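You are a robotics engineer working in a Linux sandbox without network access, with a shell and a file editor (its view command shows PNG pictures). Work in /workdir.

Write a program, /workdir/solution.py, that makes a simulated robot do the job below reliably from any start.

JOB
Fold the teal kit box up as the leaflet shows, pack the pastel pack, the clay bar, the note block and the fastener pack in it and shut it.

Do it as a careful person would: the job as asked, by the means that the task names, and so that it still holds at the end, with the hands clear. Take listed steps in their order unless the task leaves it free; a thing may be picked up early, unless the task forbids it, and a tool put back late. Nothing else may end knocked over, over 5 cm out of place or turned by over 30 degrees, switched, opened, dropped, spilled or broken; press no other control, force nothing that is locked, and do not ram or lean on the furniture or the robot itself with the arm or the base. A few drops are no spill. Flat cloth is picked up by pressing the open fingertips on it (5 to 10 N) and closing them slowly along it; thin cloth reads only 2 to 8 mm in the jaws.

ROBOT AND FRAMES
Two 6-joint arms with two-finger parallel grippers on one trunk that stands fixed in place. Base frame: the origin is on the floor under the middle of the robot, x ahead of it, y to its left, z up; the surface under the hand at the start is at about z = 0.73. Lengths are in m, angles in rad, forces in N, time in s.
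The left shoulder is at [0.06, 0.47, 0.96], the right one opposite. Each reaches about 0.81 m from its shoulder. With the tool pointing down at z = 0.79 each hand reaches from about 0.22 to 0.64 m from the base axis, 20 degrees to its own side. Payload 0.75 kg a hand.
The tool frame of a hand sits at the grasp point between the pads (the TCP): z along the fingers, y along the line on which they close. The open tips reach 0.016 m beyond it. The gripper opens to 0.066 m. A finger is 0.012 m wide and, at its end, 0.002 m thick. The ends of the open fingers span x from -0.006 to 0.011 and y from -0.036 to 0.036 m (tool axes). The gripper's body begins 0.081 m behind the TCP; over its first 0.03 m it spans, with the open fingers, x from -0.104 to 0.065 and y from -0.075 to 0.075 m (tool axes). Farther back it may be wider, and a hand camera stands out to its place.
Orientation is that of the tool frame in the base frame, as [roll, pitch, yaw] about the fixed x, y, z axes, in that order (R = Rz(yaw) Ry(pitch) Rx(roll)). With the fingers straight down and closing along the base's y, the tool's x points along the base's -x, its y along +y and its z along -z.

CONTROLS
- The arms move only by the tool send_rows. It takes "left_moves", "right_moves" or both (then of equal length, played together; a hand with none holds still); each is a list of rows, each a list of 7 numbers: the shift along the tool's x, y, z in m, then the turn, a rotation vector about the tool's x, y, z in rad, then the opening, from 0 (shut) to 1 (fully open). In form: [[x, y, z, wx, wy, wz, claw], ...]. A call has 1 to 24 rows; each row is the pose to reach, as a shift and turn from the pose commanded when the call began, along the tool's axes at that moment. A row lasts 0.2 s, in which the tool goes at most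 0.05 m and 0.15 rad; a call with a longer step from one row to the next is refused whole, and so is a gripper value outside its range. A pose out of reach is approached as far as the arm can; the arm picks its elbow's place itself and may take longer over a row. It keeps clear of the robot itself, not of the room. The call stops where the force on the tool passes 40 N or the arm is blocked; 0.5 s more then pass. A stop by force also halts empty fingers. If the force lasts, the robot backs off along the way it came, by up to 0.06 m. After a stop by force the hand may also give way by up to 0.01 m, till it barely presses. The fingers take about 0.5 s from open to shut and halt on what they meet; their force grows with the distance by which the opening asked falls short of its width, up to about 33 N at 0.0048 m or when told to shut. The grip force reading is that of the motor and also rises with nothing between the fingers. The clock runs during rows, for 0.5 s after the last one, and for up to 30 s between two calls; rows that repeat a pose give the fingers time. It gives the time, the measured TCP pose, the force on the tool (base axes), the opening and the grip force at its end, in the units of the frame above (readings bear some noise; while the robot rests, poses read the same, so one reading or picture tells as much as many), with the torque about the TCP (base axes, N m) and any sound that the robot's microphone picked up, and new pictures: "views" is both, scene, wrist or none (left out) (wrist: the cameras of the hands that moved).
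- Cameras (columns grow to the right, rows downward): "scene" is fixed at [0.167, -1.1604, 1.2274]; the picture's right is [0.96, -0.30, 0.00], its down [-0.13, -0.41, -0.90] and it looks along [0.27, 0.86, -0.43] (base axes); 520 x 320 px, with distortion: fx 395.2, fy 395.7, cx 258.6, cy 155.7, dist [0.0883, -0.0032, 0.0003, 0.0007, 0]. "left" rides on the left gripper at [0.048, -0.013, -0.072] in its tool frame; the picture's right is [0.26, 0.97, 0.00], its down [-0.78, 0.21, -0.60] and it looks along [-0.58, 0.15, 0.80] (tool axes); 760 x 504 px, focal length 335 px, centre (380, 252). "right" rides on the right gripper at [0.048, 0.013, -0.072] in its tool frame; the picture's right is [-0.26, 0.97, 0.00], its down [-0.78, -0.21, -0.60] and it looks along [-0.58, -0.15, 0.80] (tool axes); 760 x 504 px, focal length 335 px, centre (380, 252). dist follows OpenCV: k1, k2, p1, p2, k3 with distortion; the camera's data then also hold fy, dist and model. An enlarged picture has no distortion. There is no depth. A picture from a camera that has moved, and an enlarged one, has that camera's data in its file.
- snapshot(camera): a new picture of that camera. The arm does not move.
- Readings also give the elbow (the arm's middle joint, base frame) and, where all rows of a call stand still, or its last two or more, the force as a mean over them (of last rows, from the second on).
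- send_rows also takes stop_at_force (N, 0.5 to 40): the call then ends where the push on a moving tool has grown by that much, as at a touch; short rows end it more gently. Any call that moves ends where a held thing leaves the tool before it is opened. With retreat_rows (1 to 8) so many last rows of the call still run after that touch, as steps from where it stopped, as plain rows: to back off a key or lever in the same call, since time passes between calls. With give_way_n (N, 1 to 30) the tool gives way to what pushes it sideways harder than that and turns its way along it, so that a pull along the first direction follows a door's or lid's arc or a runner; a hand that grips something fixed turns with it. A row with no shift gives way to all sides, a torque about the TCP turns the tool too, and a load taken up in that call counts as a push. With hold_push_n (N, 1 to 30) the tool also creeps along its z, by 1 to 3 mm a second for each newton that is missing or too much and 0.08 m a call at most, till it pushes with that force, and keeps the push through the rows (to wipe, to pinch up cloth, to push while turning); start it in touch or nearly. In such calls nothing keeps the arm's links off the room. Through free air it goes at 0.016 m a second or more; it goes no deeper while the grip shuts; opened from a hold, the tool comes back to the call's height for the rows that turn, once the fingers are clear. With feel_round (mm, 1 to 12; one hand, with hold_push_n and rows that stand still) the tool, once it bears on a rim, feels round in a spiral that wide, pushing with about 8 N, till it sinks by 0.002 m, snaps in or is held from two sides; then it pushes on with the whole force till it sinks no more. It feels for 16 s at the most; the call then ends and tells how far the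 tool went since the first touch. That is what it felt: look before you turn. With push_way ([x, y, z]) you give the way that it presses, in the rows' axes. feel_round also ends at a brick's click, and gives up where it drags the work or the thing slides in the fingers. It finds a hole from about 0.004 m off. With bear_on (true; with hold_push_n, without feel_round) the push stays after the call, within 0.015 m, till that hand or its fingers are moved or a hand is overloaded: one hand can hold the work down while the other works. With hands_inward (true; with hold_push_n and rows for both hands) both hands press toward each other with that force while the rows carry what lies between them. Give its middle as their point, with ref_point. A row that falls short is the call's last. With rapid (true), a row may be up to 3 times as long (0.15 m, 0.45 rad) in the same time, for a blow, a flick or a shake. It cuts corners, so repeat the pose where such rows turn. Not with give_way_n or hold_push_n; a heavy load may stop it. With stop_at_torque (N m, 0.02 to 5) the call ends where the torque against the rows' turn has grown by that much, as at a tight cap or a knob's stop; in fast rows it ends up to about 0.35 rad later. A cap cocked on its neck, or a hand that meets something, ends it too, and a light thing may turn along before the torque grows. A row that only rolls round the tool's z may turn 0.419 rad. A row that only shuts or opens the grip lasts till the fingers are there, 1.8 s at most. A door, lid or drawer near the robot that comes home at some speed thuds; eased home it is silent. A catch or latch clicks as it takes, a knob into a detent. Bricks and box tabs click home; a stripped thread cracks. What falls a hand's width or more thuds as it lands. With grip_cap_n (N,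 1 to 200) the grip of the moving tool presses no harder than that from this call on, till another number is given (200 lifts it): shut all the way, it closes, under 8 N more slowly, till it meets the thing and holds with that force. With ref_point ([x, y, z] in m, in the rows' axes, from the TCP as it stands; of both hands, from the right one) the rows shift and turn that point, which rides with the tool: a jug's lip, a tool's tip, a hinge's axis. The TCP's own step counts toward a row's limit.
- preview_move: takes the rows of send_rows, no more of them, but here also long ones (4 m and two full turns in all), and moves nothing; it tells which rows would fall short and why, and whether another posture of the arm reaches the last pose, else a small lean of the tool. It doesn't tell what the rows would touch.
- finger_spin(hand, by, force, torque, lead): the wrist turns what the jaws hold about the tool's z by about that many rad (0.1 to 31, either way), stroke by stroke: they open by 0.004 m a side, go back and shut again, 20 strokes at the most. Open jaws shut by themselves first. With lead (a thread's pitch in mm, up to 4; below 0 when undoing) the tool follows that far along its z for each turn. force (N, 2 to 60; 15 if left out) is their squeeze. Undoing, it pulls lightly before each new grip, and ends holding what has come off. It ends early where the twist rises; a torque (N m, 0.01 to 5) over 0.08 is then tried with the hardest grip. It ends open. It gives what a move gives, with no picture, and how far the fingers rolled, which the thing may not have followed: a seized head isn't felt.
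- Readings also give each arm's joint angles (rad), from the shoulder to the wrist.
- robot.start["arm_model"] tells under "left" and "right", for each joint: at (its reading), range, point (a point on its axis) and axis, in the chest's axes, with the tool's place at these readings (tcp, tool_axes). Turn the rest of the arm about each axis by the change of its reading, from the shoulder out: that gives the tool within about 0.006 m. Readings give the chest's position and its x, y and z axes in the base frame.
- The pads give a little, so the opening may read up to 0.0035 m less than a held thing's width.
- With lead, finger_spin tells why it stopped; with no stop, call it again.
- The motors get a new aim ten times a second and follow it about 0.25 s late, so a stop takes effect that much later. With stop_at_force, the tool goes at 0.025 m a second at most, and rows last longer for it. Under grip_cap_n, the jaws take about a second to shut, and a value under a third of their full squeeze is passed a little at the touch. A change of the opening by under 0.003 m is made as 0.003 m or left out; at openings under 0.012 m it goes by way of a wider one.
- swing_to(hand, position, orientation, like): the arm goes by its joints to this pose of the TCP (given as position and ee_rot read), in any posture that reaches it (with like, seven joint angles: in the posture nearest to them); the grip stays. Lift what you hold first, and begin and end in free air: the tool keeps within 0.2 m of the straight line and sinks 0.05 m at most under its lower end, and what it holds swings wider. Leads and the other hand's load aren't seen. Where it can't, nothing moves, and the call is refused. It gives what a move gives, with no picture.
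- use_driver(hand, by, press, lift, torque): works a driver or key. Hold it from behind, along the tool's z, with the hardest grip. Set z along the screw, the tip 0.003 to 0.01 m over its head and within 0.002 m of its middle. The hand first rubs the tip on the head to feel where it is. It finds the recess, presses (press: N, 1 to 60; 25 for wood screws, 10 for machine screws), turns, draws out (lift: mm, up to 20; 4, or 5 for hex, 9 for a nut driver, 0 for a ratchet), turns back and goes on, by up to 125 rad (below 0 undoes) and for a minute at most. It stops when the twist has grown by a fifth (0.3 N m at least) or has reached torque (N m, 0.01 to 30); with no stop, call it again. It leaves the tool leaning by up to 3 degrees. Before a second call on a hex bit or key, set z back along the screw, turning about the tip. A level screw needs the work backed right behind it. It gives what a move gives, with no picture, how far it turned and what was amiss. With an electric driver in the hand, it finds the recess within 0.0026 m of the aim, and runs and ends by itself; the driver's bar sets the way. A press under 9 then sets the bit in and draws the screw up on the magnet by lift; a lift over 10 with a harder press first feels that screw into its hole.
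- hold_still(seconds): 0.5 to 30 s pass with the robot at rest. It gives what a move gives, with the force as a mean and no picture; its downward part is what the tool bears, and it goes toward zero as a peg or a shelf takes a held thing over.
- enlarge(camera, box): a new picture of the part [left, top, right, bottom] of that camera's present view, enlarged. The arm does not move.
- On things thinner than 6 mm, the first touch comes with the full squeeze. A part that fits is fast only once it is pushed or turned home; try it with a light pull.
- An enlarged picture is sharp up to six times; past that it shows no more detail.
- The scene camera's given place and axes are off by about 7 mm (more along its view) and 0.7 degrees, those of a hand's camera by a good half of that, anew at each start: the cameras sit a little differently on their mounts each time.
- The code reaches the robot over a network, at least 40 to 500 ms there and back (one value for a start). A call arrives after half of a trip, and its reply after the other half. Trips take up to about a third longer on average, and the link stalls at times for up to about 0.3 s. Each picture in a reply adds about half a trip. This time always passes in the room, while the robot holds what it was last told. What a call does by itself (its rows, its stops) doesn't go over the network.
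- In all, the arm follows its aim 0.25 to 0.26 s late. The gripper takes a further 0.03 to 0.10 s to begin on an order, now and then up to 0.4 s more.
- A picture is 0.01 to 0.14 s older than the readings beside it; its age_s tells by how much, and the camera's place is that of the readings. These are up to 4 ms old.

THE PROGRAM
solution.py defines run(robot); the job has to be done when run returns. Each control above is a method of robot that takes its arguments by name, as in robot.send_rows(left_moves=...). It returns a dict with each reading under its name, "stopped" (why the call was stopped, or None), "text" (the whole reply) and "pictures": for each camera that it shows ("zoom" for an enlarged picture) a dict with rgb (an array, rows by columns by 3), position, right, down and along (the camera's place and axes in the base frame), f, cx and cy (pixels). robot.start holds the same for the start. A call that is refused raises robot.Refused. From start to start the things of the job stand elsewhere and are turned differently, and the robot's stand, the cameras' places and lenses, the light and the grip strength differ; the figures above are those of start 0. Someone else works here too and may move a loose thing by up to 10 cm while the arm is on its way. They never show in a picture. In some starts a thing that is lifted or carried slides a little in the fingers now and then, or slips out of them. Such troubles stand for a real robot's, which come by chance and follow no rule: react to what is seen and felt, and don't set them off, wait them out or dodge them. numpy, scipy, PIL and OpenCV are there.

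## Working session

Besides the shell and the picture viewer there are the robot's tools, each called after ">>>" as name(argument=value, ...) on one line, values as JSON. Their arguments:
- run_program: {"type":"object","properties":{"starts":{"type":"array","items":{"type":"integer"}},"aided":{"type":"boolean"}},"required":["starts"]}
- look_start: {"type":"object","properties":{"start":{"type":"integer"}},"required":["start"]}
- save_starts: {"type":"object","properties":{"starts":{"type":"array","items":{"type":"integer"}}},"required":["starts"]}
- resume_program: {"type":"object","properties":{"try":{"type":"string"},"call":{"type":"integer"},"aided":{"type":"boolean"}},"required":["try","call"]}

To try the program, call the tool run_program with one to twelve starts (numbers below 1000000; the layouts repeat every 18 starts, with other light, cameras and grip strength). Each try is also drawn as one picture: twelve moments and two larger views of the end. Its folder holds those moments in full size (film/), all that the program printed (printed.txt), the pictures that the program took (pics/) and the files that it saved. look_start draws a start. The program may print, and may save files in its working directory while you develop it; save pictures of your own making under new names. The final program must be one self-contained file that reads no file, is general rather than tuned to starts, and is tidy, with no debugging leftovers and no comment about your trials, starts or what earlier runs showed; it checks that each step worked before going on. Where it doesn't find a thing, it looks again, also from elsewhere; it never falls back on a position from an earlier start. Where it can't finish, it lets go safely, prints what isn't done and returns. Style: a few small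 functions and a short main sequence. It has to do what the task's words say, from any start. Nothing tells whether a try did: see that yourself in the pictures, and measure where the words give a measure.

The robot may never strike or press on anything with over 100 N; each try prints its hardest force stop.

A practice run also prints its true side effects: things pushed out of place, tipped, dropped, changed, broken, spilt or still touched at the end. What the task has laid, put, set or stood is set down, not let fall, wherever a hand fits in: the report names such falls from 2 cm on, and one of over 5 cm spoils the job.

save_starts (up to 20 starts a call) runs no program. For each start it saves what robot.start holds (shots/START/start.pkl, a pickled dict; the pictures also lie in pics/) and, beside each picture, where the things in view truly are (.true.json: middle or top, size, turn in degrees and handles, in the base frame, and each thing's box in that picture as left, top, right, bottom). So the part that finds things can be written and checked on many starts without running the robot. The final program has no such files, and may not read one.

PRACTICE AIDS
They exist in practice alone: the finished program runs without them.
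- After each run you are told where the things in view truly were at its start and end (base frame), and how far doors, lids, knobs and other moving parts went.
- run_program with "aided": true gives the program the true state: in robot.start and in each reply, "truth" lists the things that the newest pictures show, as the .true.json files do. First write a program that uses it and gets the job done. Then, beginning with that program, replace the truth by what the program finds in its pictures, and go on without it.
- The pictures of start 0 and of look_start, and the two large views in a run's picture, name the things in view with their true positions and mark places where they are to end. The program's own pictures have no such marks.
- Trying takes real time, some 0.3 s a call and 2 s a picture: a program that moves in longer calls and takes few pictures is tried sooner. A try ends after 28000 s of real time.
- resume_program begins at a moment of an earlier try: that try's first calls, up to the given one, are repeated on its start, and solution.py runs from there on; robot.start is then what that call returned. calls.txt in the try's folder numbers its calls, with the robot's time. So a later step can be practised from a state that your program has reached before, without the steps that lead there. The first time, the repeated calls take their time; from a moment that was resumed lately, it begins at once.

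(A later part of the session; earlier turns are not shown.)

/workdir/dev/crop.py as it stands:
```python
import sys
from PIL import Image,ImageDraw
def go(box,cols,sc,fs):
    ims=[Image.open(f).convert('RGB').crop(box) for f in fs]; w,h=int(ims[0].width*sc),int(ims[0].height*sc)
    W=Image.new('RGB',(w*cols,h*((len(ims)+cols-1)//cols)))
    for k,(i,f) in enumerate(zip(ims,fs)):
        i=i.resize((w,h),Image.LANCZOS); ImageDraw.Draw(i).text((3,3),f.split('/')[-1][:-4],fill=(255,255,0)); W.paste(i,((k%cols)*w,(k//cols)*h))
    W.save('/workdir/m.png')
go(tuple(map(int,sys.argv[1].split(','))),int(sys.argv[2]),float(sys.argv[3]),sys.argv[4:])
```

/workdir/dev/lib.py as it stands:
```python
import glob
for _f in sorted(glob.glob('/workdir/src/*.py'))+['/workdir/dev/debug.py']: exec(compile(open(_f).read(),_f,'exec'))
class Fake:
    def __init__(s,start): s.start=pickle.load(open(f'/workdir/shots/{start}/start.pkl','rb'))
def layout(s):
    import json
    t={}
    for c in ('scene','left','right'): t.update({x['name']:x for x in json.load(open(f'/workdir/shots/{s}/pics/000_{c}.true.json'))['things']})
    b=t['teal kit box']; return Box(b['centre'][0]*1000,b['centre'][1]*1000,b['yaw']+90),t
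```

>>> run_program(starts=[0,1,3,5], aided=true)

```text
start 0: the program ran to its end; ended at 1565 s after 919 calls; force stops 0; side effects: none; picture: runs/065_start0/film.png
truly, at the start (base frame, m): teal kit box middle [0.286, -0.163, 0.731], turned -79.0 degrees; pastel pack middle [0.393, 0.124, 0.747], turned -90.0 degrees; teal kit box inside top [0.288, -0.163, 0.733], turned -79.0 degrees; clay bar middle [0.303, 0.124, 0.748], turned -90.0 degrees; note block middle [0.394, 0.021, 0.747], turned -90.0 degrees; fastener pack middle [0.304, 0.021, 0.748], turned -90.0 degrees; school goods board middle [0.349, 0.079, 0.734], turned -90.0 degrees; teal kit box back wall middle [0.373, -0.147, 0.731], turned to -0.0 degrees (shut 90.0, open 0.0); teal kit box right back ear middle [0.392, -0.248, 0.731], turned to 0.0 degrees (shut 90.0, open 0.0); teal kit box right side middle [0.306, -0.265, 0.731], turned to 0.0 degrees (shut 90.0, open 0.0); teal kit box lid middle [0.455, -0.131, 0.731], turned to -0.0 degrees (shut 90.0, open 0.0); teal kit box right lid wing middle [0.475, -0.222, 0.731], turned to 0.0 degrees (shut 90.0, open 0.0); teal kit box left back ear middle [0.353, -0.046, 0.731], turned to 0.0 degrees (shut 90.0, open 0.0); teal kit box left lid wing middle [0.44, -0.039, 0.731], turned to 0.0 degrees (shut 90.0, open 0.0); teal kit box left side middle [0.267, -0.062, 0.731], turned to 0.0 degrees (shut 90.0, open 0.0); teal kit box front wall middle [0.2, -0.18, 0.731], turned to -0.0 degrees (shut 90.0, open 0.0)
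truly, at the end (base frame, m): teal kit box middle [0.33, -0.114, 0.731], turned -93.0 degrees; pastel pack middle [0.364, -0.089, 0.741], turned -94.0 degrees; teal kit box inside top [0.332, -0.114, 0.733], turned -93.0 degrees; clay bar middle [0.313, -0.08, 0.742], turned -94.0 degrees; note block middle [0.353, -0.159, 0.741], turned -94.0 degrees; fastener pack middle [0.308, -0.156, 0.742], turned -92.0 degrees; teal kit box wall top middle [0.267, -0.11, 0.774], turned to 91.1 degrees (shut 90.0, open 0.0); teal kit box lid middle [0.337, -0.114, 0.773], turned to 94.6 degrees (shut 90.0, open 0.0); teal kit box lid flap middle [0.275, -0.111, 0.754], turned to 84.9 degrees (shut 90.0, open 0.0); teal kit box inner wall middle [0.27, -0.11, 0.753], turned to 87.9 degrees (shut 90.0, open 0.0); teal kit box front wall middle [0.263, -0.11, 0.753], turned to 89.3 degrees (shut 90.0, open 0.0); teal kit box left lid wing middle [0.34, -0.037, 0.756], turned to 90.1 degrees (shut 90.0, open 0.0); teal kit box left side middle [0.335, -0.032, 0.753], turned to 89.6 degrees (shut 90.0, open 0.0); teal kit box right front ear middle [0.263, -0.164, 0.753], turned to 89.5 degrees (shut 90.0, open 0.0); teal kit box right lid wing middle [0.33, -0.19, 0.756], turned to 92.3 degrees (shut 90.0, open 0.0); teal kit box left back ear middle [0.397, -0.061, 0.753], turned to 89.5 degrees (shut 90.0, open 0.0)
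truly, parts that move: teal kit box back wall turns from 90 (shut) to 0 (open) degrees: -0 at the start, -1.9 to 90.6 on the way, 87.2 at the end; teal kit box right back ear turns from 90 (shut) to 0 (open) degrees: 0 at the start, -24.1 to 149.1 on the way, 89.3 at the end; teal kit box right side turns from 90 (shut) to 0 (open) degrees: 0 at the start, 0 to 144.6 on the way, 89.8 at the end; teal kit box lid turns from 90 (shut) to 0 (open) degrees: -0 at the start, -0.2 to 94.6 on the way, 94.6 at the end; teal kit box right lid wing turns from 90 (shut) to 0 (open) degrees: 0 at the start, -1.2 to 154.6 on the way, 92.3 at the end; teal kit box left back ear turns from 90 (shut) to 0 (open) degrees: 0 at the start, -25.5 to 156.4 on the way, 89.5 at the end; teal kit box left lid wing turns from 90 (shut) to 0 (open) degrees: 0 at the start, -0.2 to 153.4 on the way, 90.1 at the end; teal kit box left side turns from 90 (shut) to 0 (open) degrees: 0 at the start, 0 to 145.3 on the way, 89.6 at the end
steps 20 failed tries 1 real s 961

start 1: the program ran to its end; ended at 1091 s after 640 calls; force stops 11, the hardest at 54 N; side effects: none; picture: runs/065_start1/film.png
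truly, at the start (base frame, m): teal kit box middle [0.364, -0.257, 0.731], turned -78.0 degrees; pastel pack middle [0.427, 0.095, 0.747], turned -85.0 degrees; teal kit box inside top [0.366, -0.256, 0.733], turned -78.0 degrees; clay bar middle [0.338, 0.087, 0.748], turned -85.0 degrees; note block middle [0.437, -0.007, 0.747], turned -85.0 degrees; fastener pack middle [0.347, -0.016, 0.748], turned -85.0 degrees; school goods board middle [0.387, 0.046, 0.734], turned -85.0 degrees; teal kit box right side middle [0.386, -0.358, 0.731], turned to 0.0 degrees (shut 90.0, open 0.0); teal kit box right back ear middle [0.471, -0.339, 0.731], turned to 0.0 degrees (shut 90.0, open 0.0); teal kit box back wall middle [0.451, -0.239, 0.731], turned to -0.0 degrees (shut 90.0, open 0.0); teal kit box right front ear middle [0.297, -0.376, 0.731], turned to -0.0 degrees (shut 90.0, open 0.0); teal kit box right lid wing middle [0.554, -0.312, 0.731], turned to 0.0 degrees (shut 90.0, open 0.0); teal kit box front wall middle [0.278, -0.275, 0.731], turned to -0.0 degrees (shut 90.0, open 0.0); teal kit box left back ear middle [0.429, -0.138, 0.731], turned to 0.0 degrees (shut 90.0, open 0.0); teal kit box lid middle [0.532, -0.222, 0.731], turned to -0.0 degrees (shut 90.0, open 0.0); teal kit box left side middle [0.343, -0.156, 0.731], turned to 0.0 degrees (shut 90.0, open 0.0)
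truly, at the end (base frame, m): teal kit box middle [0.374, -0.132, 0.731], turned -86.0 degrees; pastel pack middle [0.426, 0.097, 0.747], turned -85.0 degrees; teal kit box inside top [0.376, -0.132, 0.733], turned -86.0 degrees; clay bar middle [0.337, 0.089, 0.748], turned -85.0 degrees; note block middle [0.435, -0.006, 0.747], turned -85.0 degrees; fastener pack middle [0.345, -0.013, 0.748], turned -85.0 degrees; teal kit box inner wall middle [0.296, -0.138, 0.783], turned to 67.7 degrees (shut 90.0, open 0.0); teal kit box wall top middle [0.279, -0.139, 0.767], turned to 28.8 degrees (shut 90.0, open 0.0); teal kit box left front ear middle [0.306, -0.081, 0.754], turned to 88.5 degrees (shut 90.0, open 0.0); teal kit box front wall middle [0.293, -0.138, 0.748], turned to 49.0 degrees (shut 90.0, open 0.0); teal kit box right front ear middle [0.314, -0.192, 0.754], turned to 87.8 degrees (shut 90.0, open 0.0); teal kit box left side middle [0.368, -0.05, 0.753], turned to 86.9 degrees (shut 90.0, open 0.0); teal kit box right side middle [0.38, -0.214, 0.753], turned to 88.0 degrees (shut 90.0, open 0.0); teal kit box left back ear middle [0.455, -0.042, 0.753], turned to -2.4 degrees (shut 90.0, open 0.0); school goods board middle [0.385, 0.049, 0.734], turned -85.0 degrees; teal kit box back wall middle [0.462, -0.126, 0.732], turned to 0.1 degrees (shut 90.0, open 0.0)
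truly, parts that move: teal kit box right side turns from 90 (shut) to 0 (open) degrees: 0 at the start, 0 to 147.1 on the way, 88 at the end; teal kit box right back ear turns from 90 (shut) to 0 (open) degrees: 0 at the start, -30.7 to 0.2 on the way, -14.4 at the end; teal kit box back wall turns from 90 (shut) to 0 (open) degrees: -0 at the start, -1.8 to 2.4 on the way, 0.1 at the end; teal kit box right front ear turns from 90 (shut) to 0 (open) degrees: -0 at the start, -30.8 to 149 on the way, 87.8 at the end; teal kit box right lid wing turns from 90 (shut) to 0 (open) degrees: 0 at the start, 0 to 0.1 on the way, 0.1 at the end; teal kit box front wall turns from 90 (shut) to 0 (open) degrees: -0 at the start, -0.1 to 90.9 on the way, 49 at the end; teal kit box left back ear turns from 90 (shut) to 0 (open) degrees: 0 at the start, -25.2 to 0.2 on the way, -2.4 at the end; teal kit box lid turns from 90 (shut) to 0 (open) degrees: -0 at the start, -0.6 to 1.9 on the way, -0.2 at the end
STOPPED 6 lock the front wall the right hand is blocked
steps 6 failed tries 4 real s 660

start 3: the program ran to its end; ended at 1177 s after 676 calls; force stops 0; side effects: none; picture: runs/065_start3/film.png
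truly, at the start (base frame, m): teal kit box middle [0.324, -0.123, 0.731], turned -85.0 degrees; pastel pack middle [0.394, 0.191, 0.747], turned -97.0 degrees; teal kit box inside top [0.326, -0.123, 0.733], turned -85.0 degrees; clay bar middle [0.305, 0.203, 0.748], turned -97.0 degrees; note block middle [0.381, 0.089, 0.747], turned -97.0 degrees; fastener pack middle [0.292, 0.101, 0.748], turned -97.0 degrees; school goods board middle [0.344, 0.152, 0.734], turned -97.0 degrees; teal kit box left back ear middle [0.402, -0.013, 0.731], turned to 0.0 degrees (shut 90.0, open 0.0); teal kit box back wall middle [0.412, -0.115, 0.731], turned to -0.0 degrees (shut 90.0, open 0.0); teal kit box left side middle [0.314, -0.021, 0.731], turned to 0.0 degrees (shut 90.0, open 0.0); teal kit box front wall middle [0.236, -0.132, 0.731], turned to -0.0 degrees (shut 90.0, open 0.0); teal kit box right side middle [0.334, -0.226, 0.731], turned to 0.0 degrees (shut 90.0, open 0.0); teal kit box left lid wing middle [0.489, -0.014, 0.731], turned to 0.0 degrees (shut 90.0, open 0.0); teal kit box left front ear middle [0.224, -0.03, 0.731], turned to -0.0 degrees (shut 90.0, open 0.0); teal kit box right back ear middle [0.421, -0.217, 0.731], turned to 0.0 degrees (shut 90.0, open 0.0); teal kit box right front ear middle [0.244, -0.235, 0.731], turned to -0.0 degrees (shut 90.0, open 0.0)
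truly, at the end (base frame, m): teal kit box middle [0.285, -0.095, 0.731], turned -83.0 degrees; pastel pack middle [0.394, 0.191, 0.747], turned -97.0 degrees; teal kit box inside top [0.286, -0.095, 0.733], turned -83.0 degrees; clay bar middle [0.305, 0.203, 0.748], turned -97.0 degrees; note block middle [0.381, 0.089, 0.747], turned -97.0 degrees; fastener pack middle [0.292, 0.101, 0.748], turned -97.0 degrees; teal kit box right side middle [0.295, -0.179, 0.753], turned to 82.5 degrees (shut 90.0, open 0.0); teal kit box right back ear middle [0.359, -0.147, 0.756], turned to 80.7 degrees (shut 90.0, open 0.0); teal kit box right front ear middle [0.228, -0.16, 0.756], turned to 88.5 degrees (shut 90.0, open 0.0); teal kit box inner wall middle [0.199, -0.106, 0.777], turned to 57.3 degrees (shut 90.0, open 0.0); teal kit box right lid wing middle [0.464, -0.166, 0.76], turned to 1.4 degrees (shut 90.0, open 0.0); teal kit box front wall middle [0.201, -0.106, 0.744], turned to 36.2 degrees (shut 90.0, open 0.0); teal kit box back wall middle [0.372, -0.084, 0.733], turned to 5.2 degrees (shut 90.0, open 0.0); teal kit box left front ear middle [0.213, -0.04, 0.761], turned to 88.5 degrees (shut 90.0, open 0.0); teal kit box lid middle [0.45, -0.074, 0.758], turned to 16.8 degrees (shut 90.0, open 0.0); teal kit box left back ear middle [0.358, -0.008, 0.756], turned to 31.8 degrees (shut 90.0, open 0.0)
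truly, parts that move: teal kit box left back ear turns from 90 (shut) to 0 (open) degrees: 0 at the start, -24.4 to 36.8 on the way, 31.8 at the end; teal kit box back wall turns from 90 (shut) to 0 (open) degrees: -0 at the start, -1.5 to 18.7 on the way, 5.2 at the end; teal kit box left side turns from 90 (shut) to 0 (open) degrees: 0 at the start, 0 to 144.7 on the way, 69.7 at the end; teal kit box front wall turns from 90 (shut) to 0 (open) degrees: -0 at the start, -0.1 to 90.7 on the way, 36.2 at the end; teal kit box right side turns from 90 (shut) to 0 (open) degrees: 0 at the start, 0 to 149.2 on the way, 82.5 at the end; teal kit box left lid wing turns from 90 (shut) to 0 (open) degrees: 0 at the start, -0.3 to 0.8 on the way, 0.2 at the end; teal kit box left front ear turns from 90 (shut) to 0 (open) degrees: -0 at the start, -24.5 to 148.7 on the way, 88.5 at the end; teal kit box right back ear turns from 90 (shut) to 0 (open) degrees: 0 at the start, -39.6 to 149 on the way, 80.7 at the end
STOPPED 9 crease the back wall it does not stay so
steps 9 failed tries 1 real s 698

start 5: the program ran to its end; ended at 1518 s after 875 calls; force stops 0; side effects: none; picture: runs/065_start5/film.png
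truly, at the start (base frame, m): teal kit box middle [0.37, -0.206, 0.731], turned -65.0 degrees; pastel pack middle [0.467, 0.152, 0.747], turned -90.0 degrees; teal kit box inside top [0.372, -0.205, 0.733], turned -65.0 degrees; clay bar middle [0.377, 0.152, 0.748], turned -90.0 degrees; note block middle [0.468, 0.049, 0.747], turned -90.0 degrees; fastener pack middle [0.378, 0.049, 0.748], turned -90.0 degrees; teal kit box back wall middle [0.45, -0.168, 0.731], turned to -0.0 degrees (shut 90.0, open 0.0); teal kit box left side middle [0.326, -0.113, 0.731], turned to 0.0 degrees (shut 90.0, open 0.0); teal kit box left back ear middle [0.406, -0.076, 0.731], turned to 0.0 degrees (shut 90.0, open 0.0); teal kit box front wall middle [0.29, -0.244, 0.731], turned to -0.0 degrees (shut 90.0, open 0.0); teal kit box right side middle [0.414, -0.299, 0.731], turned to 0.0 degrees (shut 90.0, open 0.0); teal kit box wall top middle [0.268, -0.254, 0.731], turned to -0.0 degrees (shut 90.0, open 0.0); teal kit box left front ear middle [0.245, -0.152, 0.731], turned to -0.0 degrees (shut 90.0, open 0.0); teal kit box right back ear middle [0.493, -0.262, 0.731], turned to 0.0 degrees (shut 90.0, open 0.0); teal kit box lid middle [0.525, -0.133, 0.731], turned to -0.0 degrees (shut 90.0, open 0.0); teal kit box inner wall middle [0.246, -0.265, 0.731], turned to -0.0 degrees (shut 90.0, open 0.0)
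truly, at the end (base frame, m): teal kit box middle [0.322, -0.113, 0.731], turned -93.0 degrees; pastel pack middle [0.351, -0.087, 0.741], turned -93.0 degrees; teal kit box inside top [0.324, -0.113, 0.733], turned -93.0 degrees; clay bar middle [0.304, -0.081, 0.742], turned -93.0 degrees; note block middle [0.345, -0.162, 0.741], turned -92.0 degrees; fastener pack middle [0.298, -0.155, 0.742], turned -93.0 degrees; teal kit box wall top middle [0.259, -0.109, 0.775], turned to 89.2 degrees (shut 90.0, open 0.0); teal kit box lid middle [0.329, -0.113, 0.774], turned to 93.5 degrees (shut 90.0, open 0.0); teal kit box lid flap middle [0.267, -0.109, 0.756], turned to 86.0 degrees (shut 90.0, open 0.0); teal kit box inner wall middle [0.263, -0.109, 0.753], turned to 89.9 degrees (shut 90.0, open 0.0); teal kit box left lid wing middle [0.331, -0.036, 0.758], turned to 90.8 degrees (shut 90.0, open 0.0); teal kit box front wall middle [0.255, -0.109, 0.753], turned to 89.3 degrees (shut 90.0, open 0.0); teal kit box left side middle [0.327, -0.032, 0.753], turned to 90.5 degrees (shut 90.0, open 0.0); teal kit box left back ear middle [0.389, -0.06, 0.753], turned to 89.4 degrees (shut 90.0, open 0.0); teal kit box right lid wing middle [0.322, -0.189, 0.758], turned to 92.1 degrees (shut 90.0, open 0.0); teal kit box back wall middle [0.39, -0.117, 0.753], turned to 87.1 degrees (shut 90.0, open 0.0)
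truly, parts that move: teal kit box back wall turns from 90 (shut) to 0 (open) degrees: -0 at the start, -1.8 to 90.6 on the way, 87.1 at the end; teal kit box left side turns from 90 (shut) to 0 (open) degrees: 0 at the start, 0 to 153.9 on the way, 90.5 at the end; teal kit box left back ear turns from 90 (shut) to 0 (open) degrees: 0 at the start, -56.7 to 148.3 on the way, 89.4 at the end; teal kit box front wall turns from 90 (shut) to 0 (open) degrees: -0 at the start, -0.1 to 90.7 on the way, 89.3 at the end; teal kit box right side turns from 90 (shut) to 0 (open) degrees: 0 at the start, 0 to 146.7 on the way, 91.5 at the end; teal kit box wall top turns from 90 (shut) to 0 (open) degrees: -0 at the start, -0 to 98 on the way, 89.2 at the end; teal kit box left front ear turns from 90 (shut) to 0 (open) degrees: -0 at the start, -56.7 to 149.2 on the way, 89.6 at the end; teal kit box right back ear turns from 90 (shut) to 0 (open) degrees: 0 at the start, -28.6 to 149.5 on the way, 89.4 at the end
steps 20 failed tries 0 real s 899
```

```bash
cd /workdir; cp -r src old/src_065; for s in 0 5 3 1; do echo "=== $s"; sed -n '/== 6/,/== 7/p' runs/065_start$s/log.txt | cut -c1-190 | head -$([ $s = 1 ] && echo 30 || echo 22); done; grep -h -E "FAILED|appeared" runs/065_start[05]/log.txt
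```

```text
=== 0
== 6 lock the front wall
  bring 380.0 -108.1 3.9 to 375 -107.6
   ! 371 right hand out of reach, : row 1 (row 1: meet the robot's body; short by 0.003 m and 0.0 rad)
  FAILED lock the front wall the right hand fell short
  fit15: 379.6 -107.9 3.8 front=42 top=4 inner=-0 n=294/350
[383] lock the front wall:  box(0 4 -0 y0 t0)
  bring 379.6 -107.9 3.8 to 375 -107.6
[397] (89, 10, 10): front=91 inner=9 LFE=91 top=11 box(0 3 -0 y0 t0) |l 40 20 4 e -2 -0 0 F -2 3 28 w0.0 g0 |r -80 -43 76 e -0 -3 -0 F -7 -4 2 w49.8 g0
[399] (89, 30, 13): inner=13 RFE=92 top=31 box(0 3 -0 y0 t0) |l 40 20 4 e -2 -0 0 F -1 2 28 w0.0 g0 |r -70 -43 68 e 1 -4 -0 F -6 -4 6 w59.4 g0
[401] (88, 50, 13): LFE=94 top=50 box(0 3 -0 y0 t0) |l 40 20 4 e -2 -0 0 F -2 4 29 w0.0 g0 |r -62 -43 57 e 1 -4 -1 F -3 -3 5 w59.8 g1
[403] (87, 67, 13): front=88 top=72 box(1 3 -0 y0 t0) |l 40 20 4 e -2 -0 0 F -2 3 29 w0.0 g0 |r -59 -43 45 e -1 -4 -3 F -2 -3 5 w59.9 g1
[405] (87, 84, 13): LS=89 RS=89 top=89 box(1 3 -0 y0 t0) |l 40 20 4 e -2 -0 0 F -2 2 29 w0.0 g0 |r -58 -43 34 e -1 -4 -2 F -2 -2 6 w59.7 g0
[407] (88, 96, 17): inner=27 LFE=91 top=97 box(1 3 -0 y0 t0) |l 40 20 4 e -2 -0 0 F -2 3 29 w0.0 g0 |r -61 -43 22 e -4 -3 -3 F 0 -1 7 w59.8 g1
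[413] squeezed: front=90 inner=109 RFE=90 top=71 box(1 3 -0 y0 t0) |l 41 20 4 e -1 -0 0 F -1 4 29 w0.0 g0 |r -64 -47 6 e -2 -5 -1 F 3 0 -5 w8.5 g33
   ! 423 heard: click, click
[426] press 18 clicks 2: inner=100 top=81 box(2 5 1 y0 t1) |l -60 26 50 e -0 1 -1 F -2 3 25 w0.4 g0 |r -63 -44 8 e -1 -2 1 F 2 1 -8 w9.1 g8
[429] press 26 clicks 2: inner=97 top=84 box(1 5 -0 y0 t0) |l -60 26 49 e -0 1 -2 F 1 -3 32 w0.4 g0 |r -63 -44 8 e -1 -2 1 F 3 0 -7 w9.1 g7
  fit16: 378.8 -106.7 3.4 front=91 top=88 inner=92 LS=91 RS=91 n=329/386
[440] lock the front wall: inner=95 LFE=90 box(1 5 1 y1 t0)
checkpoint 7 at call 440
== 7 turn in the left back ear
=== 5
== 6 lock the front wall
  bring 379.1 -102.2 3.7 to 375 -104
[367] (89, 10, 10): front=91 inner=9 RFE=90 top=11 box(5 -5 -2 y0 t0) |l 39 20 2 e -3 -0 -2 F -4 6 28 w0.8 g0 |r -78 -41 77 e 2 -2 1 F -7 -4 2 w49.8 g0
[369] (89, 30, 13): inner=13 top=29 box(5 -5 -2 y0 t0) |l 39 19 2 e -3 -1 -2 F -1 2 28 w0.9 g0 |r -67 -42 69 e 4 -2 1 F -6 -2 4 w59.2 g0
[371] (88, 50, 13): top=47 box(5 -5 -2 y0 t0) |l 39 19 2 e -3 -1 -2 F -3 4 29 w0.8 g0 |r -61 -41 58 e 2 -2 -0 F -5 -2 5 w60.0 g0
[373] (87, 67, 13): top=66 box(5 -5 -2 y0 t0) |l 39 19 2 e -3 -1 -2 F -2 6 29 w0.8 g0 |r -57 -42 46 e 2 -2 -2 F -1 -2 6 w60.2 g2
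[375] (87, 84, 13): front=86 top=92 box(5 -5 -2 y0 t0) |l 39 19 2 e -3 -1 -2 F -3 6 28 w0.8 g0 |r -58 -42 32 e -2 -3 -4 F -2 -2 5 w60.1 g2
[377] (88, 96, 17): inner=22 RS=90 top=98 box(5 -5 -2 y0 t0) |l 39 19 2 e -3 -1 -2 F -4 5 29 w0.8 g0 |r -60 -42 22 e -3 -3 -3 F 2 0 5 w60.5 g2
[383] squeezed: front=90 inner=110 RS=88 top=70 box(5 -5 -2 y0 t0) |l 39 19 2 e -3 -1 -2 F -2 4 28 w0.6 g0 |r -61 -49 5 e 1 -7 -2 F 4 2 -8 w8.7 g23
   ! 392 heard: click, click
[395] press 18 clicks 2: inner=100 top=81 box(6 -5 -1 y0 t1) |l -59 23 49 e 1 -2 -2 F -3 4 22 w1.6 g0 |r -61 -48 8 e 1 -6 1 F 2 0 -8 w9.0 g7
[398] press 26 clicks 2: inner=98 top=82 box(6 -5 -1 y0 t1) |l -60 23 49 e 0 -2 -2 F -1 2 29 w1.6 g0 |r -61 -48 8 e 1 -6 1 F 1 0 -9 w9.0 g8
  fit14: 378.9 -101.9 3.2 front=89 top=88 inner=92 n=292/354
[409] lock the front wall:  box(5 -4 -1 y1 t0)
checkpoint 7 at call 409
== 7 turn in the left back ear
=== 3
== 6 lock the front wall
  bring 383.2 -103.7 4.0 to 375 -104
[358] (89, 10, 10): front=91 inner=9 RFE=90 top=11 box(-4 -2 0 y-0 t0) |l 40 16 5 e -2 -4 1 F -4 7 22 w1.0 g0 |r -82 -42 77 e -1 -2 1 F -8 -4 1 w49.7 g0
[360] (89, 30, 13): inner=13 LFE=91 top=31 box(-3 -2 0 y-0 t0) |l 40 16 5 e -2 -4 1 F -3 6 22 w1.0 g0 |r -69 -41 69 e 2 -2 1 F -5 -4 5 w59.8 g0
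[362] (88, 50, 13): top=49 box(-3 -2 0 y-0 t0) |l 40 16 5 e -2 -4 1 F -1 2 22 w1.0 g0 |r -62 -42 58 e 1 -2 -0 F -4 -3 4 w60.2 g1
[364] (87, 67, 13): LFE=93 top=63 box(-3 -2 0 y-0 t0) |l 40 16 5 e -2 -4 1 F -1 2 22 w1.0 g0 |r -58 -42 49 e 0 -2 1 F -3 -4 5 w60.2 g1
[366] (87, 84, 13): LS=88 top=84 box(-3 -2 0 y-0 t0) |l 40 15 5 e -2 -5 1 F -0 3 21 w1.0 g0 |r -56 -42 36 e 0 -2 -0 F -3 -4 6 w59.8 g0
[368] (88, 96, 17): inner=16 LS=90 RS=90 top=98 box(-3 -2 0 y-0 t0) |l 40 15 5 e -2 -5 1 F -1 3 22 w1.0 g0 |r -59 -42 24 e -1 -3 -1 F 1 -1 4 w60.5 g2
[374] squeezed: inner=109 LFE=90 LS=88 top=71 box(-2 -2 1 y-0 t0) |l 42 16 5 e -0 -4 1 F -2 2 22 w1.0 g0 |r -63 -44 11 e -1 -2 4 F -0 -1 -4 w8.4 g30
   ! 382 heard: click, click
[384] press 18 clicks 2: inner=100 top=80 box(-1 2 2 y1 t1) |l -62 21 51 e -2 -4 -0 F -1 3 16 w2.1 g0 |r -61 -41 14 e 1 1 7 F 2 0 -6 w9.1 g8
[387] press 26 clicks 2:  box(-1 2 2 y-0 t1) |l -62 21 51 e -2 -4 -0 F 3 -5 21 w2.1 g0 |r -61 -41 13 e 1 1 6 F 1 1 -7 w9.1 g8
  fit13: 383.2 -99.5 4.8 front=90 top=88 inner=92 RS=92 n=293/364
[398] lock the front wall: inner=99 box(-3 -0 1 y-1 t0)
checkpoint 7 at call 398
== 7 turn in the left back ear
=== 1
== 6 lock the front wall
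  bring 378.8 -146.9 4.2 to 375 -146.1
[390] (89, 10, 10): front=91 inner=8 LFE=91 LS=82 top=10 box(-3 2 -1 y-0 t0) |l 33 15 4 e -2 -1 0 F -2 4 29 w0.3 g0 |r -81 -43 75 e -0 -3 -2 F -8 -4 1 w49.4 g0
[392] (89, 30, 13): inner=13 LFE=93 RFE=95 top=31 box(-2 2 -1 y-0 t0) |l 33 15 4 e -2 -1 0 F -2 3 30 w0.3 g0 |r -70 -42 67 e 1 -3 -1 F -6 -4 6 w60.0 g0
[394] (88, 50, 13): LFE=96 RFE=92 top=48 box(-2 2 -1 y-0 t0) |l 33 15 4 e -2 -1 0 F -2 4 26 w0.4 g0 |r -62 -43 57 e 0 -3 -1 F -7 -6 13 w60.3 g0
[396] (87, 67, 13): inner=26 top=58 box(-2 2 -1 y-0 t0) |l 33 15 4 e -2 -1 0 F -2 5 30 w0.3 g0 |r -59 -43 45 e -0 -3 -2 F -4 -3 8 w60.7 g1
[398] (87, 84, 13): inner=63 RFE=94 top=45 box(-2 2 -1 y-0 t0) |l 33 15 4 e -2 -1 0 F -1 4 28 w0.1 g0 |r -59 -42 33 e -2 -3 -3 F -4 -4 10 w60.3 g1
[400] (88, 96, 17): inner=84 LFE=93 top=40 box(-2 2 -1 y-0 t0) |l 33 15 4 e -2 -1 0 F -1 2 29 w0.0 g0 |r -59 -41 23 e -1 -1 -1 F -0 0 10 w60.8 g1
[406] squeezed: front=89 inner=112 LFE=89 LS=84 RFE=89 top=28 box(-3 2 -1 y-0 t0) |l 32 14 4 e -3 -2 0 F -2 1 27 w0.0 g0 |r -53 -47 5 e 9 -5 -2 F 12 5 -11 w32.1 g19
[419] press 18 clicks 0: LBE=-7 LS=87 top=34 box(-14 7 0 y1 t0) |l -52 41 24 e 8 16 -27 F 4 -5 9 w1.4 g0 |r -65 -42 7 e -3 0 -0 F 1 3 -6 w29.8 g6
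   ! 420 stopped in row 1 (right hand): the held thing left the tool; the commanded pose is now the measured one
  FAILED lock the front wall stopped in row 1 (right hand): the held thing left the tool; the commanded pose is now the measured one
   ! 422 stopped in row 11 (right hand): the force on the tool passed its limit at 40 N (the readings are from after the stop) (hand on the
  fit15: 355.4 -159.3 4.9 front=62 top=9 inner=8 LS=92 LBE=-10 n=149/188
[432] lock the front wall: front=52 inner=68 top=29 box(-3 -3 0 y1 t0)
  bring 355.4 -159.3 4.9 to 375 -151.2
  fit16: 374.2 -151.4 4.8 front=56 top=17 n=471/535
  bring 374.2 -151.4 4.8 to 375 -146.4
[466] (89, 10, 10): LS=83 box(-0 3 -1 y0 t0) |l 34 15 5 e -0 -0 1 F -2 3 21 w0.8 g0 |r -70 -39 79 e 5 1 5 F -2 -3 2 w50.4 g0
[468] (89, 30, 13):  box(-0 3 -1 y0 t0) |l 34 15 5 e -0 -0 1 F -0 5 22 w0.8 g0 |r -68 -41 68 e 2 -2 0 F -5 -2 2 w59.9 g0
[470] (88, 50, 13):  box(-0 3 -1 y0 t0) |l 34 15 5 e -0 -0 1 F -2 4 22 w0.7 g0 |r -65 -41 56 e -2 -2 -2 F -5 -2 2 w59.9 g0
[472] (87, 67, 13):  box(1 3 -1 y0 t0) |l 34 15 4 e -0 -0 0 F -0 5 22 w0.7 g0 |r -63 -42 44 e -5 -3 -4 F -5 -3 3 w60.0 g0
[474] (87, 84, 13):  box(1 3 -1 y0 t0) |l 34 15 4 e -0 -1 0 F -2 4 21 w0.7 g0 |r -62 -42 31 e -5 -3 -4 F -4 -4 3 w59.9 g0
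[476] (88, 96, 17):  box(1 3 -1 y0 t0) |l 34 15 4 e -0 -1 0 F -1 4 22 w0.7 g0 |r -63 -41 21 e -5 -2 -3 F 2 2 2 w59.9 g0
   ! 477 right hand out of reach, : row 1 (row 1: the arm can't take that pose from this posture; short by 0.007 m and 0.035 rad)
[483] squeezed: front=71 inner=90 top=16 box(1 2 0 y0 t0) |l 34 15 5 e -0 -1 1 F -1 5 21 w0.6 g0 |r -59 -43 6 e 3 -1 -1 F 6 2 -10 w36.4 g23
[493] press 18 clicks 0: front=64 top=26 box(4 4 2 y0 t2) |l -59 23 53 e 1 -2 2 F 1 -2 16 w2.2 g0 |r -59 -41 10 e 3 1 3 F 2 2 -6 w37.7 g8
[496] press 26 clicks 0: front=63 inner=93 LS=88 top=28 box(4 5 2 y0 t2) |l -61 23 50 e -1 -2 -1 F 3 -7 23 w2.1 g0 |r -61 -41 9 e 1 1 2 F 1 1 -9 w38.2 g6
  fit17: 388.2 -172.9 4.4 front=46 top=34 inner=38 n=404/482
[507] lock the front wall: front=48 inner=68 LFE=84 LS=86 RFE=88 top=23 box(-2 3 0 y-0 t0)
  FAILED lock the front wall the right hand fell short
```

```bash
cd /workdir && sed -n '/== 7/,$p' runs/065_start3/log.txt | cut -c1-210 | head -40; echo; sed -n '/== 7/,/== 10/p' runs/065_start5/log.txt | cut -c1-210; grep calibrated runs/065*/log.txt | cut -c1-260
```

```text
== 7 turn in the left back ear
  bring 383.2 -99.5 4.8 to 329 -100
  fit14: 333.7 -99.5 -0.2  n=308/360
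  bring 333.7 -99.5 -0.2 to 329 -100
[431] pushed: inner=100 LBE=31 box(-1 -0 0 y-1 t0) |l 43 35 33 e -0 -7 12 F 7 -9 -4 w0.7 g0 |r -62 -40 33 e 1 0 2 F -2 -4 12 w8.8 g17
[432] pushed:  box(-1 -0 0 y-1 t0) |l 43 35 33 e -0 -7 12 F 7 -9 -4 w0.7 g0 |r -62 -40 33 e 1 0 2 F -2 -4 12 w8.8 g17
  fit15: 336.0 -98.5 -0.3 LBE=43 n=270/331
[445] turn in the left back ear:  box(-3 -1 1 y-1 t0)
  bring 336.0 -98.5 -0.3 to 329 -100
[459] pushed:  box(0 -0 0 y-1 t0) |l 45 33 32 e 2 -8 12 F 6 -10 -5 w1.8 g0 |r -61 -36 33 e 2 4 2 F -1 -4 13 w8.8 g17
[460] pushed:  box(0 -0 0 y-1 t0) |l 45 33 32 e 2 -8 12 F 6 -10 -5 w1.8 g0 |r -61 -36 33 e 2 4 2 F -1 -4 13 w8.8 g17
  fit16: 338.8 -97.2 -0.1 LBE=88 n=286/349
[473] turn in the left back ear:  box(-3 -1 1 y-1 t0)
checkpoint 8 at call 473
== 8 turn in the right back ear
  bring 338.8 -97.2 -0.1 to 329 -100
[489] pinched: RBE=-17 box(0 -2 0 y-1 t0) |l -61 30 45 e 2 -10 14 F -2 4 10 w8.8 g12 |r 102 -93 26 e 2 -1 -0 F -3 -2 3 w1.8 g33
[492] twisted: RBE=149 box(0 -3 1 y-1 t0) |l -61 30 45 e 2 -10 14 F -2 4 10 w8.8 g12 |r 33 -62 26 e 4 -2 1 F 7 5 -7 w1.8 g33
  fit17: 341.9 -97.8 0.3 RBE=92 n=280/353
[507] turn in the right back ear: RBE=89 RS=92 box(-3 -1 1 y-0 t0)
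checkpoint 9 at call 507
== 9 crease the back wall
  bring 341.9 -97.8 0.3 to 329 -100
[518] tipped: back=4 lid=38 box(38 4 71 y-0 t41) |r 9 -38 132 e -1 4 12 F -12 -7 8 w10.1 g34
  fit18: 347.8 -92.9 0.1 back=2 lid=14 n=294/337
[529] crease the back wall: back=-1 inner=105 lid=16 top=74 box(-3 -2 1 y-0 t0)
  bring 347.8 -92.9 0.1 to 329 -100
  fit19: 338.4 -100.9 -0.8 RS=92 n=272/344
  bring 338.4 -100.9 -0.8 to 329 -100
   ! 557 heard: click, click
[558] tipped: back=4 inner=101 lid=39 top=80 box(39 4 72 y-0 t43) |r 10 -38 134 e -0 4 13 F -10 -6 8 w10.1 g32
  fit20: 345.2 -98.3 -0.8 back=1 lid=14 n=320/372
[569] crease the back wall: back=-0 inner=106 lid=16 top=72 box(-4 -2 1 y-0 t0)
  bring 345.2 -98.3 -0.8 to 329 -100
  fit21: 334.3 -100.1 -0.3  n=288/353
  bring 334.3 -100.1 -0.3 to 329 -100
[598] tipped: back=4 lid=37 box(40 3 70 y-1 t41) |r 12 -37 133 e 1 5 12 F -11 -6 8 w10.1 g33
  fit22: 340.8 -100.4 -0.3 back=0 lid=16 n=235/296
[609] crease the back wall: back=-0 front=53 inner=65 LFE=87 lid=16 RS=89 top=54 box(-5 -3 1 y-1 t0)
  bring 340.8 -100.4 -0.3 to 329 -100

== 7 turn in the left back ear
  bring 378.9 -101.9 3.2 to 329 -100
  fit15: 334.8 -103.5 -0.3 RS=92 n=282/388
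  bring 334.8 -103.5 -0.3 to 329 -100
[440] pushed: LBE=145 box(3 0 -2 y0 t0) |l 44 40 23 e 1 -1 3 F 7 -10 -3 w1.1 g0 |r -64 -37 32 e -1 3 1 F -1 -2 10 w8.9 g15
[444] pushed:  box(3 0 -2 y0 t0) |l 43 39 22 e 0 -2 2 F -6 6 6 w1.4 g0 |r -64 -37 32 e -1 3 1 F -1 -1 9 w8.9 g15
  fit16: 333.0 -101.2 -0.0 LBE=89 n=288/363
[457] turn in the left back ear: LBE=85 box(5 -2 -1 y0 t0)
checkpoint 8 at call 457
== 8 turn in the right back ear
  bring 333.0 -101.2 -0.0 to 329 -100
[472] pinched: RBE=-12 box(5 -3 -1 y0 t0) |l -62 39 29 e 1 -1 -2 F -2 4 12 w8.8 g15 |r 101 -87 27 e 0 1 0 F -3 -1 1 w2.1 g23
[475] twisted: RBE=149 RS=91 box(4 -4 -1 y0 t0) |l -62 38 30 e 1 -2 -1 F -2 3 10 w8.8 g15 |r 32 -61 26 e 2 -1 1 F 7 6 -3 w2.0 g23
  fit17: 331.6 -101.2 0.1 RBE=95 n=263/376
[490] turn in the right back ear: RBE=89 box(5 -2 -2 y-0 t0)
checkpoint 9 at call 490
== 9 crease the back wall
  bring 331.6 -101.2 0.1 to 329 -100
[502] tipped: back=45 LBE=87 lid=6 box(34 -3 55 y-0 t51) |r 10 -42 122 e 0 -0 1 F -9 -5 4 w8.7 g23
  fit18: 330.8 -103.1 -0.1 back=14 lid=8 RS=98 n=294/361
[513] crease the back wall: back=20 LBE=85 lid=0 top=80 box(4 -3 -2 y0 t0)
checkpoint 10 at call 513
== 10 raise the back wall
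runs/065_start0/log.txt:calibrated 14 14 0.3 [ 286.  -166.2   10.3  731.1   -2.1   -7.1    4.2  -25.5  -24.     2.9    0.1   -5.2   -1.3   -3.3   -0.1   -3.8  -38.2   -5.     1.5   52.6   45.5   50.6   -0.     0.2    5.2    3.9   -1.5   -2.8]
runs/065_start1/log.txt:calibrated 14 14 0.4 [ 366.7 -259.9   11.8  731.5    2.4    3.5  -17.3  -22.1    4.6   28.2    0.6    2.7   -1.6   -3.4   -0.9   -3.    12.8   -1.     0.5  -60.8   -5.7   51.1    1.7    2.2   -1.9    1.8   -2.7    6.6]
runs/065_start3/log.txt:calibrated 14 14 0.2 [ 329.2 -122.1    6.   730.7   14.5   -4.2   -5.7  -28.1   18.7  -34.5   -2.6    0.9   -1.1    0.6    2.3   -0.3   -1.     1.7   -6.5   14.2  -12.2   28.5   -2.6    1.2   -0.2    3.4   -1.8    3.7]
runs/065_start5/log.txt:calibrated 14 14 0.4 [ 368.2 -201.9   25.   732.6  -10.9    0.6   11.1   51.1    7.7   59.1    4.8    1.5   -1.9  -11.6   -1.3    0.9    6.9    1.   -11.5   16.7   19.9    6.8   -1.5   -2.    -0.1    3.5   -5.4   -3.1]
```

```bash
cd /workdir && grep -n "  !" runs/065_start3/log.txt | head; for s in 3 0; do echo "== $s"; grep -E "\|[lr] " runs/065_start$s/log.txt | sed -E 's/^(\[[0-9]+\] [a-z]*).*box\([^)]*\)/\1/' | awk 'NR<=9 || NR%3==0' | head -16; done; sed -n 1,3p runs/065_start3/calls.txt | cut -c1-300; ls runs/065_start3 | head -30 | tr '\n' ' '
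```

```text
46:   ! 287 stopped in row 6 (right hand): the held thing left the tool; the commanded pose is now the measured one
68:   ! 382 heard: click, click
103:   ! 557 heard: click, click
== 3
[69] turned |l 9 34 3 e -1 -1 -1 F -2 5 21 w0.0 g0 |r -16 -88 31 e -1 -1 -3 F -2 -15 -0 w57.7 g6
[96] turned |l 9 35 4 e -1 -0 -0 F -3 9 22 w0.7 g0 |r -15 -47 32 e -0 -2 2 F -1 -8 17 w35.7 g0
[144] turned |l -21 90 23 e -6 3 -10 F -4 21 2 w57.7 g6 |r 9 0 5 e -1 0 1 F -3 -6 25 w1.0 g0
[171] turned |l -14 45 32 e 1 0 3 F -0 4 12 w35.7 g0 |r 9 -0 5 e -1 -0 1 F -4 -5 26 w1.4 g0
[217] pinched |l 137 91 5 e -1 -1 1 F -5 6 16 w1.8 g0 |r -103 87 23 e -1 -0 -3 F 1 1 3 w1.8 g33
[220] twisted |l 138 89 6 e -0 -3 2 F -4 3 14 w1.4 g0 |r -26 60 25 e 4 -2 -1 F 7 10 -5 w1.8 g33
[249] pinched |l 138 90 5 e -0 -2 1 F -6 7 16 w1.0 g0 |r -100 -94 24 e 0 -1 -2 F 2 -0 4 w1.8 g33
[252] twisted |l 138 90 5 e 0 -2 1 F -4 3 15 w1.0 g0 |r -28 -60 26 e 2 2 0 F 2 1 -2 w1.8 g34
[282] tipped |l -85 -16 5 e -3 -1 1 F -5 8 26 w1.4 g0 |r -26 -82 94 e -1 -1 -3 F 5 6 -6 w1.8 g33
[360]  |l 40 16 5 e -2 -4 1 F -3 6 22 w1.0 g0 |r -69 -41 69 e 2 -2 1 F -5 -4 5 w59.8 g0
[366]  |l 40 15 5 e -2 -5 1 F -0 3 21 w1.0 g0 |r -56 -42 36 e 0 -2 -0 F -3 -4 6 w59.8 g0
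[384] press |l -62 21 51 e -2 -4 -0 F -1 3 16 w2.1 g0 |r -61 -41 14 e 1 1 7 F 2 0 -6 w9.1 g8
[432] pushed |l 43 35 33 e -0 -7 12 F 7 -9 -4 w0.7 g0 |r -62 -40 33 e 1 0 2 F -2 -4 12 w8.8 g17
[489] pinched |l -61 30 45 e 2 -10 14 F -2 4 10 w8.8 g12 |r 102 -93 26 e 2 -1 -0 F -3 -2 3 w1.8 g33
[558] tipped |r 10 -38 134 e -0 4 13 F -10 -6 8 w10.1 g32
[659] tipped |r 14 -42 129 e 4 0 8 F -10 -7 5 w2.4 g33
== 0
[87] turned |l 8 36 5 e -2 1 1 F -2 7 28 w1.6 g0 |r -20 -82 31 e -5 4 -3 F -1 -12 -3 w57.5 g5
[111] turned |l 7 35 5 e -3 0 1 F -2 8 26 w2.1 g0 |r -13 -48 32 e 2 -3 2 F -0 -9 14 w35.9 g0
[155] turned |l -21 86 30 e -6 -1 -3 F -7 27 8 w57.8 g7 |r 9 0 5 e -1 0 1 F -5 -8 26 w2.3 g0
[182] turned |l -17 45 32 e -2 -0 2 F -1 5 13 w35.9 g0 |r 9 -1 5 e -1 -1 1 F -3 -5 25 w2.1 g0
[230] pinched |l 136 90 4 e -2 -2 0 F -5 5 16 w0.8 g0 |r -101 88 23 e -0 -1 -2 F 3 4 4 w1.8 g33
[233] twisted |l 137 89 5 e -1 -3 1 F -3 3 15 w0.5 g0 |r -24 58 25 e 6 -4 -2 F 8 9 -6 w2.0 g34
[275] pinched |l 139 92 5 e 1 -0 1 F -4 7 16 w0.6 g0 |r -101 -89 26 e 0 1 1 F 1 1 6 w1.8 g33
[278] twisted |l 139 91 4 e 1 -1 0 F -3 4 16 w0.6 g0 |r -29 -62 28 e 1 1 1 F -2 -2 2 w1.8 g34
[305] tipped |l -85 -17 5 e -3 -2 1 F -5 12 27 w1.6 g0 |r -23 -84 95 e 2 -1 -2 F 6 7 -6 w1.8 g33
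[399]  |l 40 20 4 e -2 -0 0 F -1 2 28 w0.0 g0 |r -70 -43 68 e 1 -4 -0 F -6 -4 6 w59.4 g0
[405]  |l 40 20 4 e -2 -0 0 F -2 2 29 w0.0 g0 |r -58 -43 34 e -1 -4 -2 F -2 -2 6 w59.7 g0
[426] press |l -60 26 50 e -0 1 -1 F -2 3 25 w0.4 g0 |r -63 -44 8 e -1 -2 1 F 2 1 -8 w9.1 g8
[473] pushed |l 42 41 21 e -0 -1 1 F 6 -9 -3 w0.6 g0 |r -63 -37 31 e 0 3 -0 F 0 -2 12 w8.8 g14
[530] tipped |r 9 -42 123 e -1 0 2 F -9 -7 3 w8.5 g33
[594] pinched |l -63 39 32 e 0 -1 1 F -1 0 11 w8.6 g21 |r 82 -105 132 e -1 -2 1 F 4 2 0 w1.8 g33
[634] twisted |l -64 36 32 e -1 -4 1 F -1 0 8 w8.8 g14 |r 105 58 136 e 0 6 7 F -4 2 0 w3.4 g33
1 3.6 s send_rows
2 4.6 s send_rows
3 5.6 s send_rows
calls.txt ck_0.pkl ck_1.pkl ck_2.pkl ck_3.pkl ck_4.pkl ck_5.pkl ck_6.pkl ck_7.pkl ck_8.pkl ck_9.pkl film film.png fit01.jpg fit01.pkl fit02.jpg fit02.pkl fit03.jpg fit03.pkl fit04.jpg fit04.pkl fit05.jpg fit05.pkl fit06.jpg fit06.pkl fit07.jpg fit07.pkl fit08.jpg fit08.pkl fit09.jpg 
```

```bash
cd /workdir && cat dev/refit.py; python3 dev/crop.py 130,60,1400,440 1 0.9 runs/065_start3/fit16.jpg runs/065_start1/fit15.jpg runs/065_start1/fit17.jpg; sed -n 40,52p runs/065_start3/log.txt | cut -c1-200
```

```text
import sys
exec(open('/workdir/dev/lib.py').read()); OFFLINE=True; ECHO[0]=True
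class V:
    def __init__(s,j,c): s.rgb=cv2.imdecode(j,1).astype(np.float32); s.c=Camera(*c)
    def camera(s): return s.c
def load(f):
    vs,b,loose=pickle.load(open(f,'rb')); box=Box(0,0,0); box.__dict__.update(b); return [V(*v) for v in vs],box,loose
if __name__=='__main__':
    for f in sys.argv[1:]:
        vs,box,loose=load(f); t=time.time(); print(f[-22:],fit(vs,box,loose)[1],round(time.time()-t,1))
  fit9: 374.6 -102.9 -2.2 RFE=88 n=261/319
[266] turn in the right front ear: RFE=88 box(-2 -2 1 y-1 t0)
checkpoint 4 at call 266
== 4 crease the front wall
  bring 374.6 -102.9 -2.2 to 375 -102
[282] tipped: front=42 box(-19 -1 45 y0 t42) |l -85 -16 5 e -3 -1 1 F -5 8 26 w1.4 g0 |r -26 -82 94 e -1 -1 -3 F 5 6 -6 w1.8 g33
   ! 287 stopped in row 6 (right hand): the held thing left the tool; the commanded pose is now the measured one
  FAILED crease the front wall stopped in row 6 (right hand): the held thing left the tool; the commanded pose is now the measured one
  fit10: 372.3 -110.2 -2.2 front=20 RS=88 n=291/331
[299] crease the front wall: front=22 RS=85 box(-2 -2 1 y-1 t0)
checkpoint 5 at call 299
== 5 raise the front wall
  bring 372.3 -110.2 -2.2 to 375 -104
```

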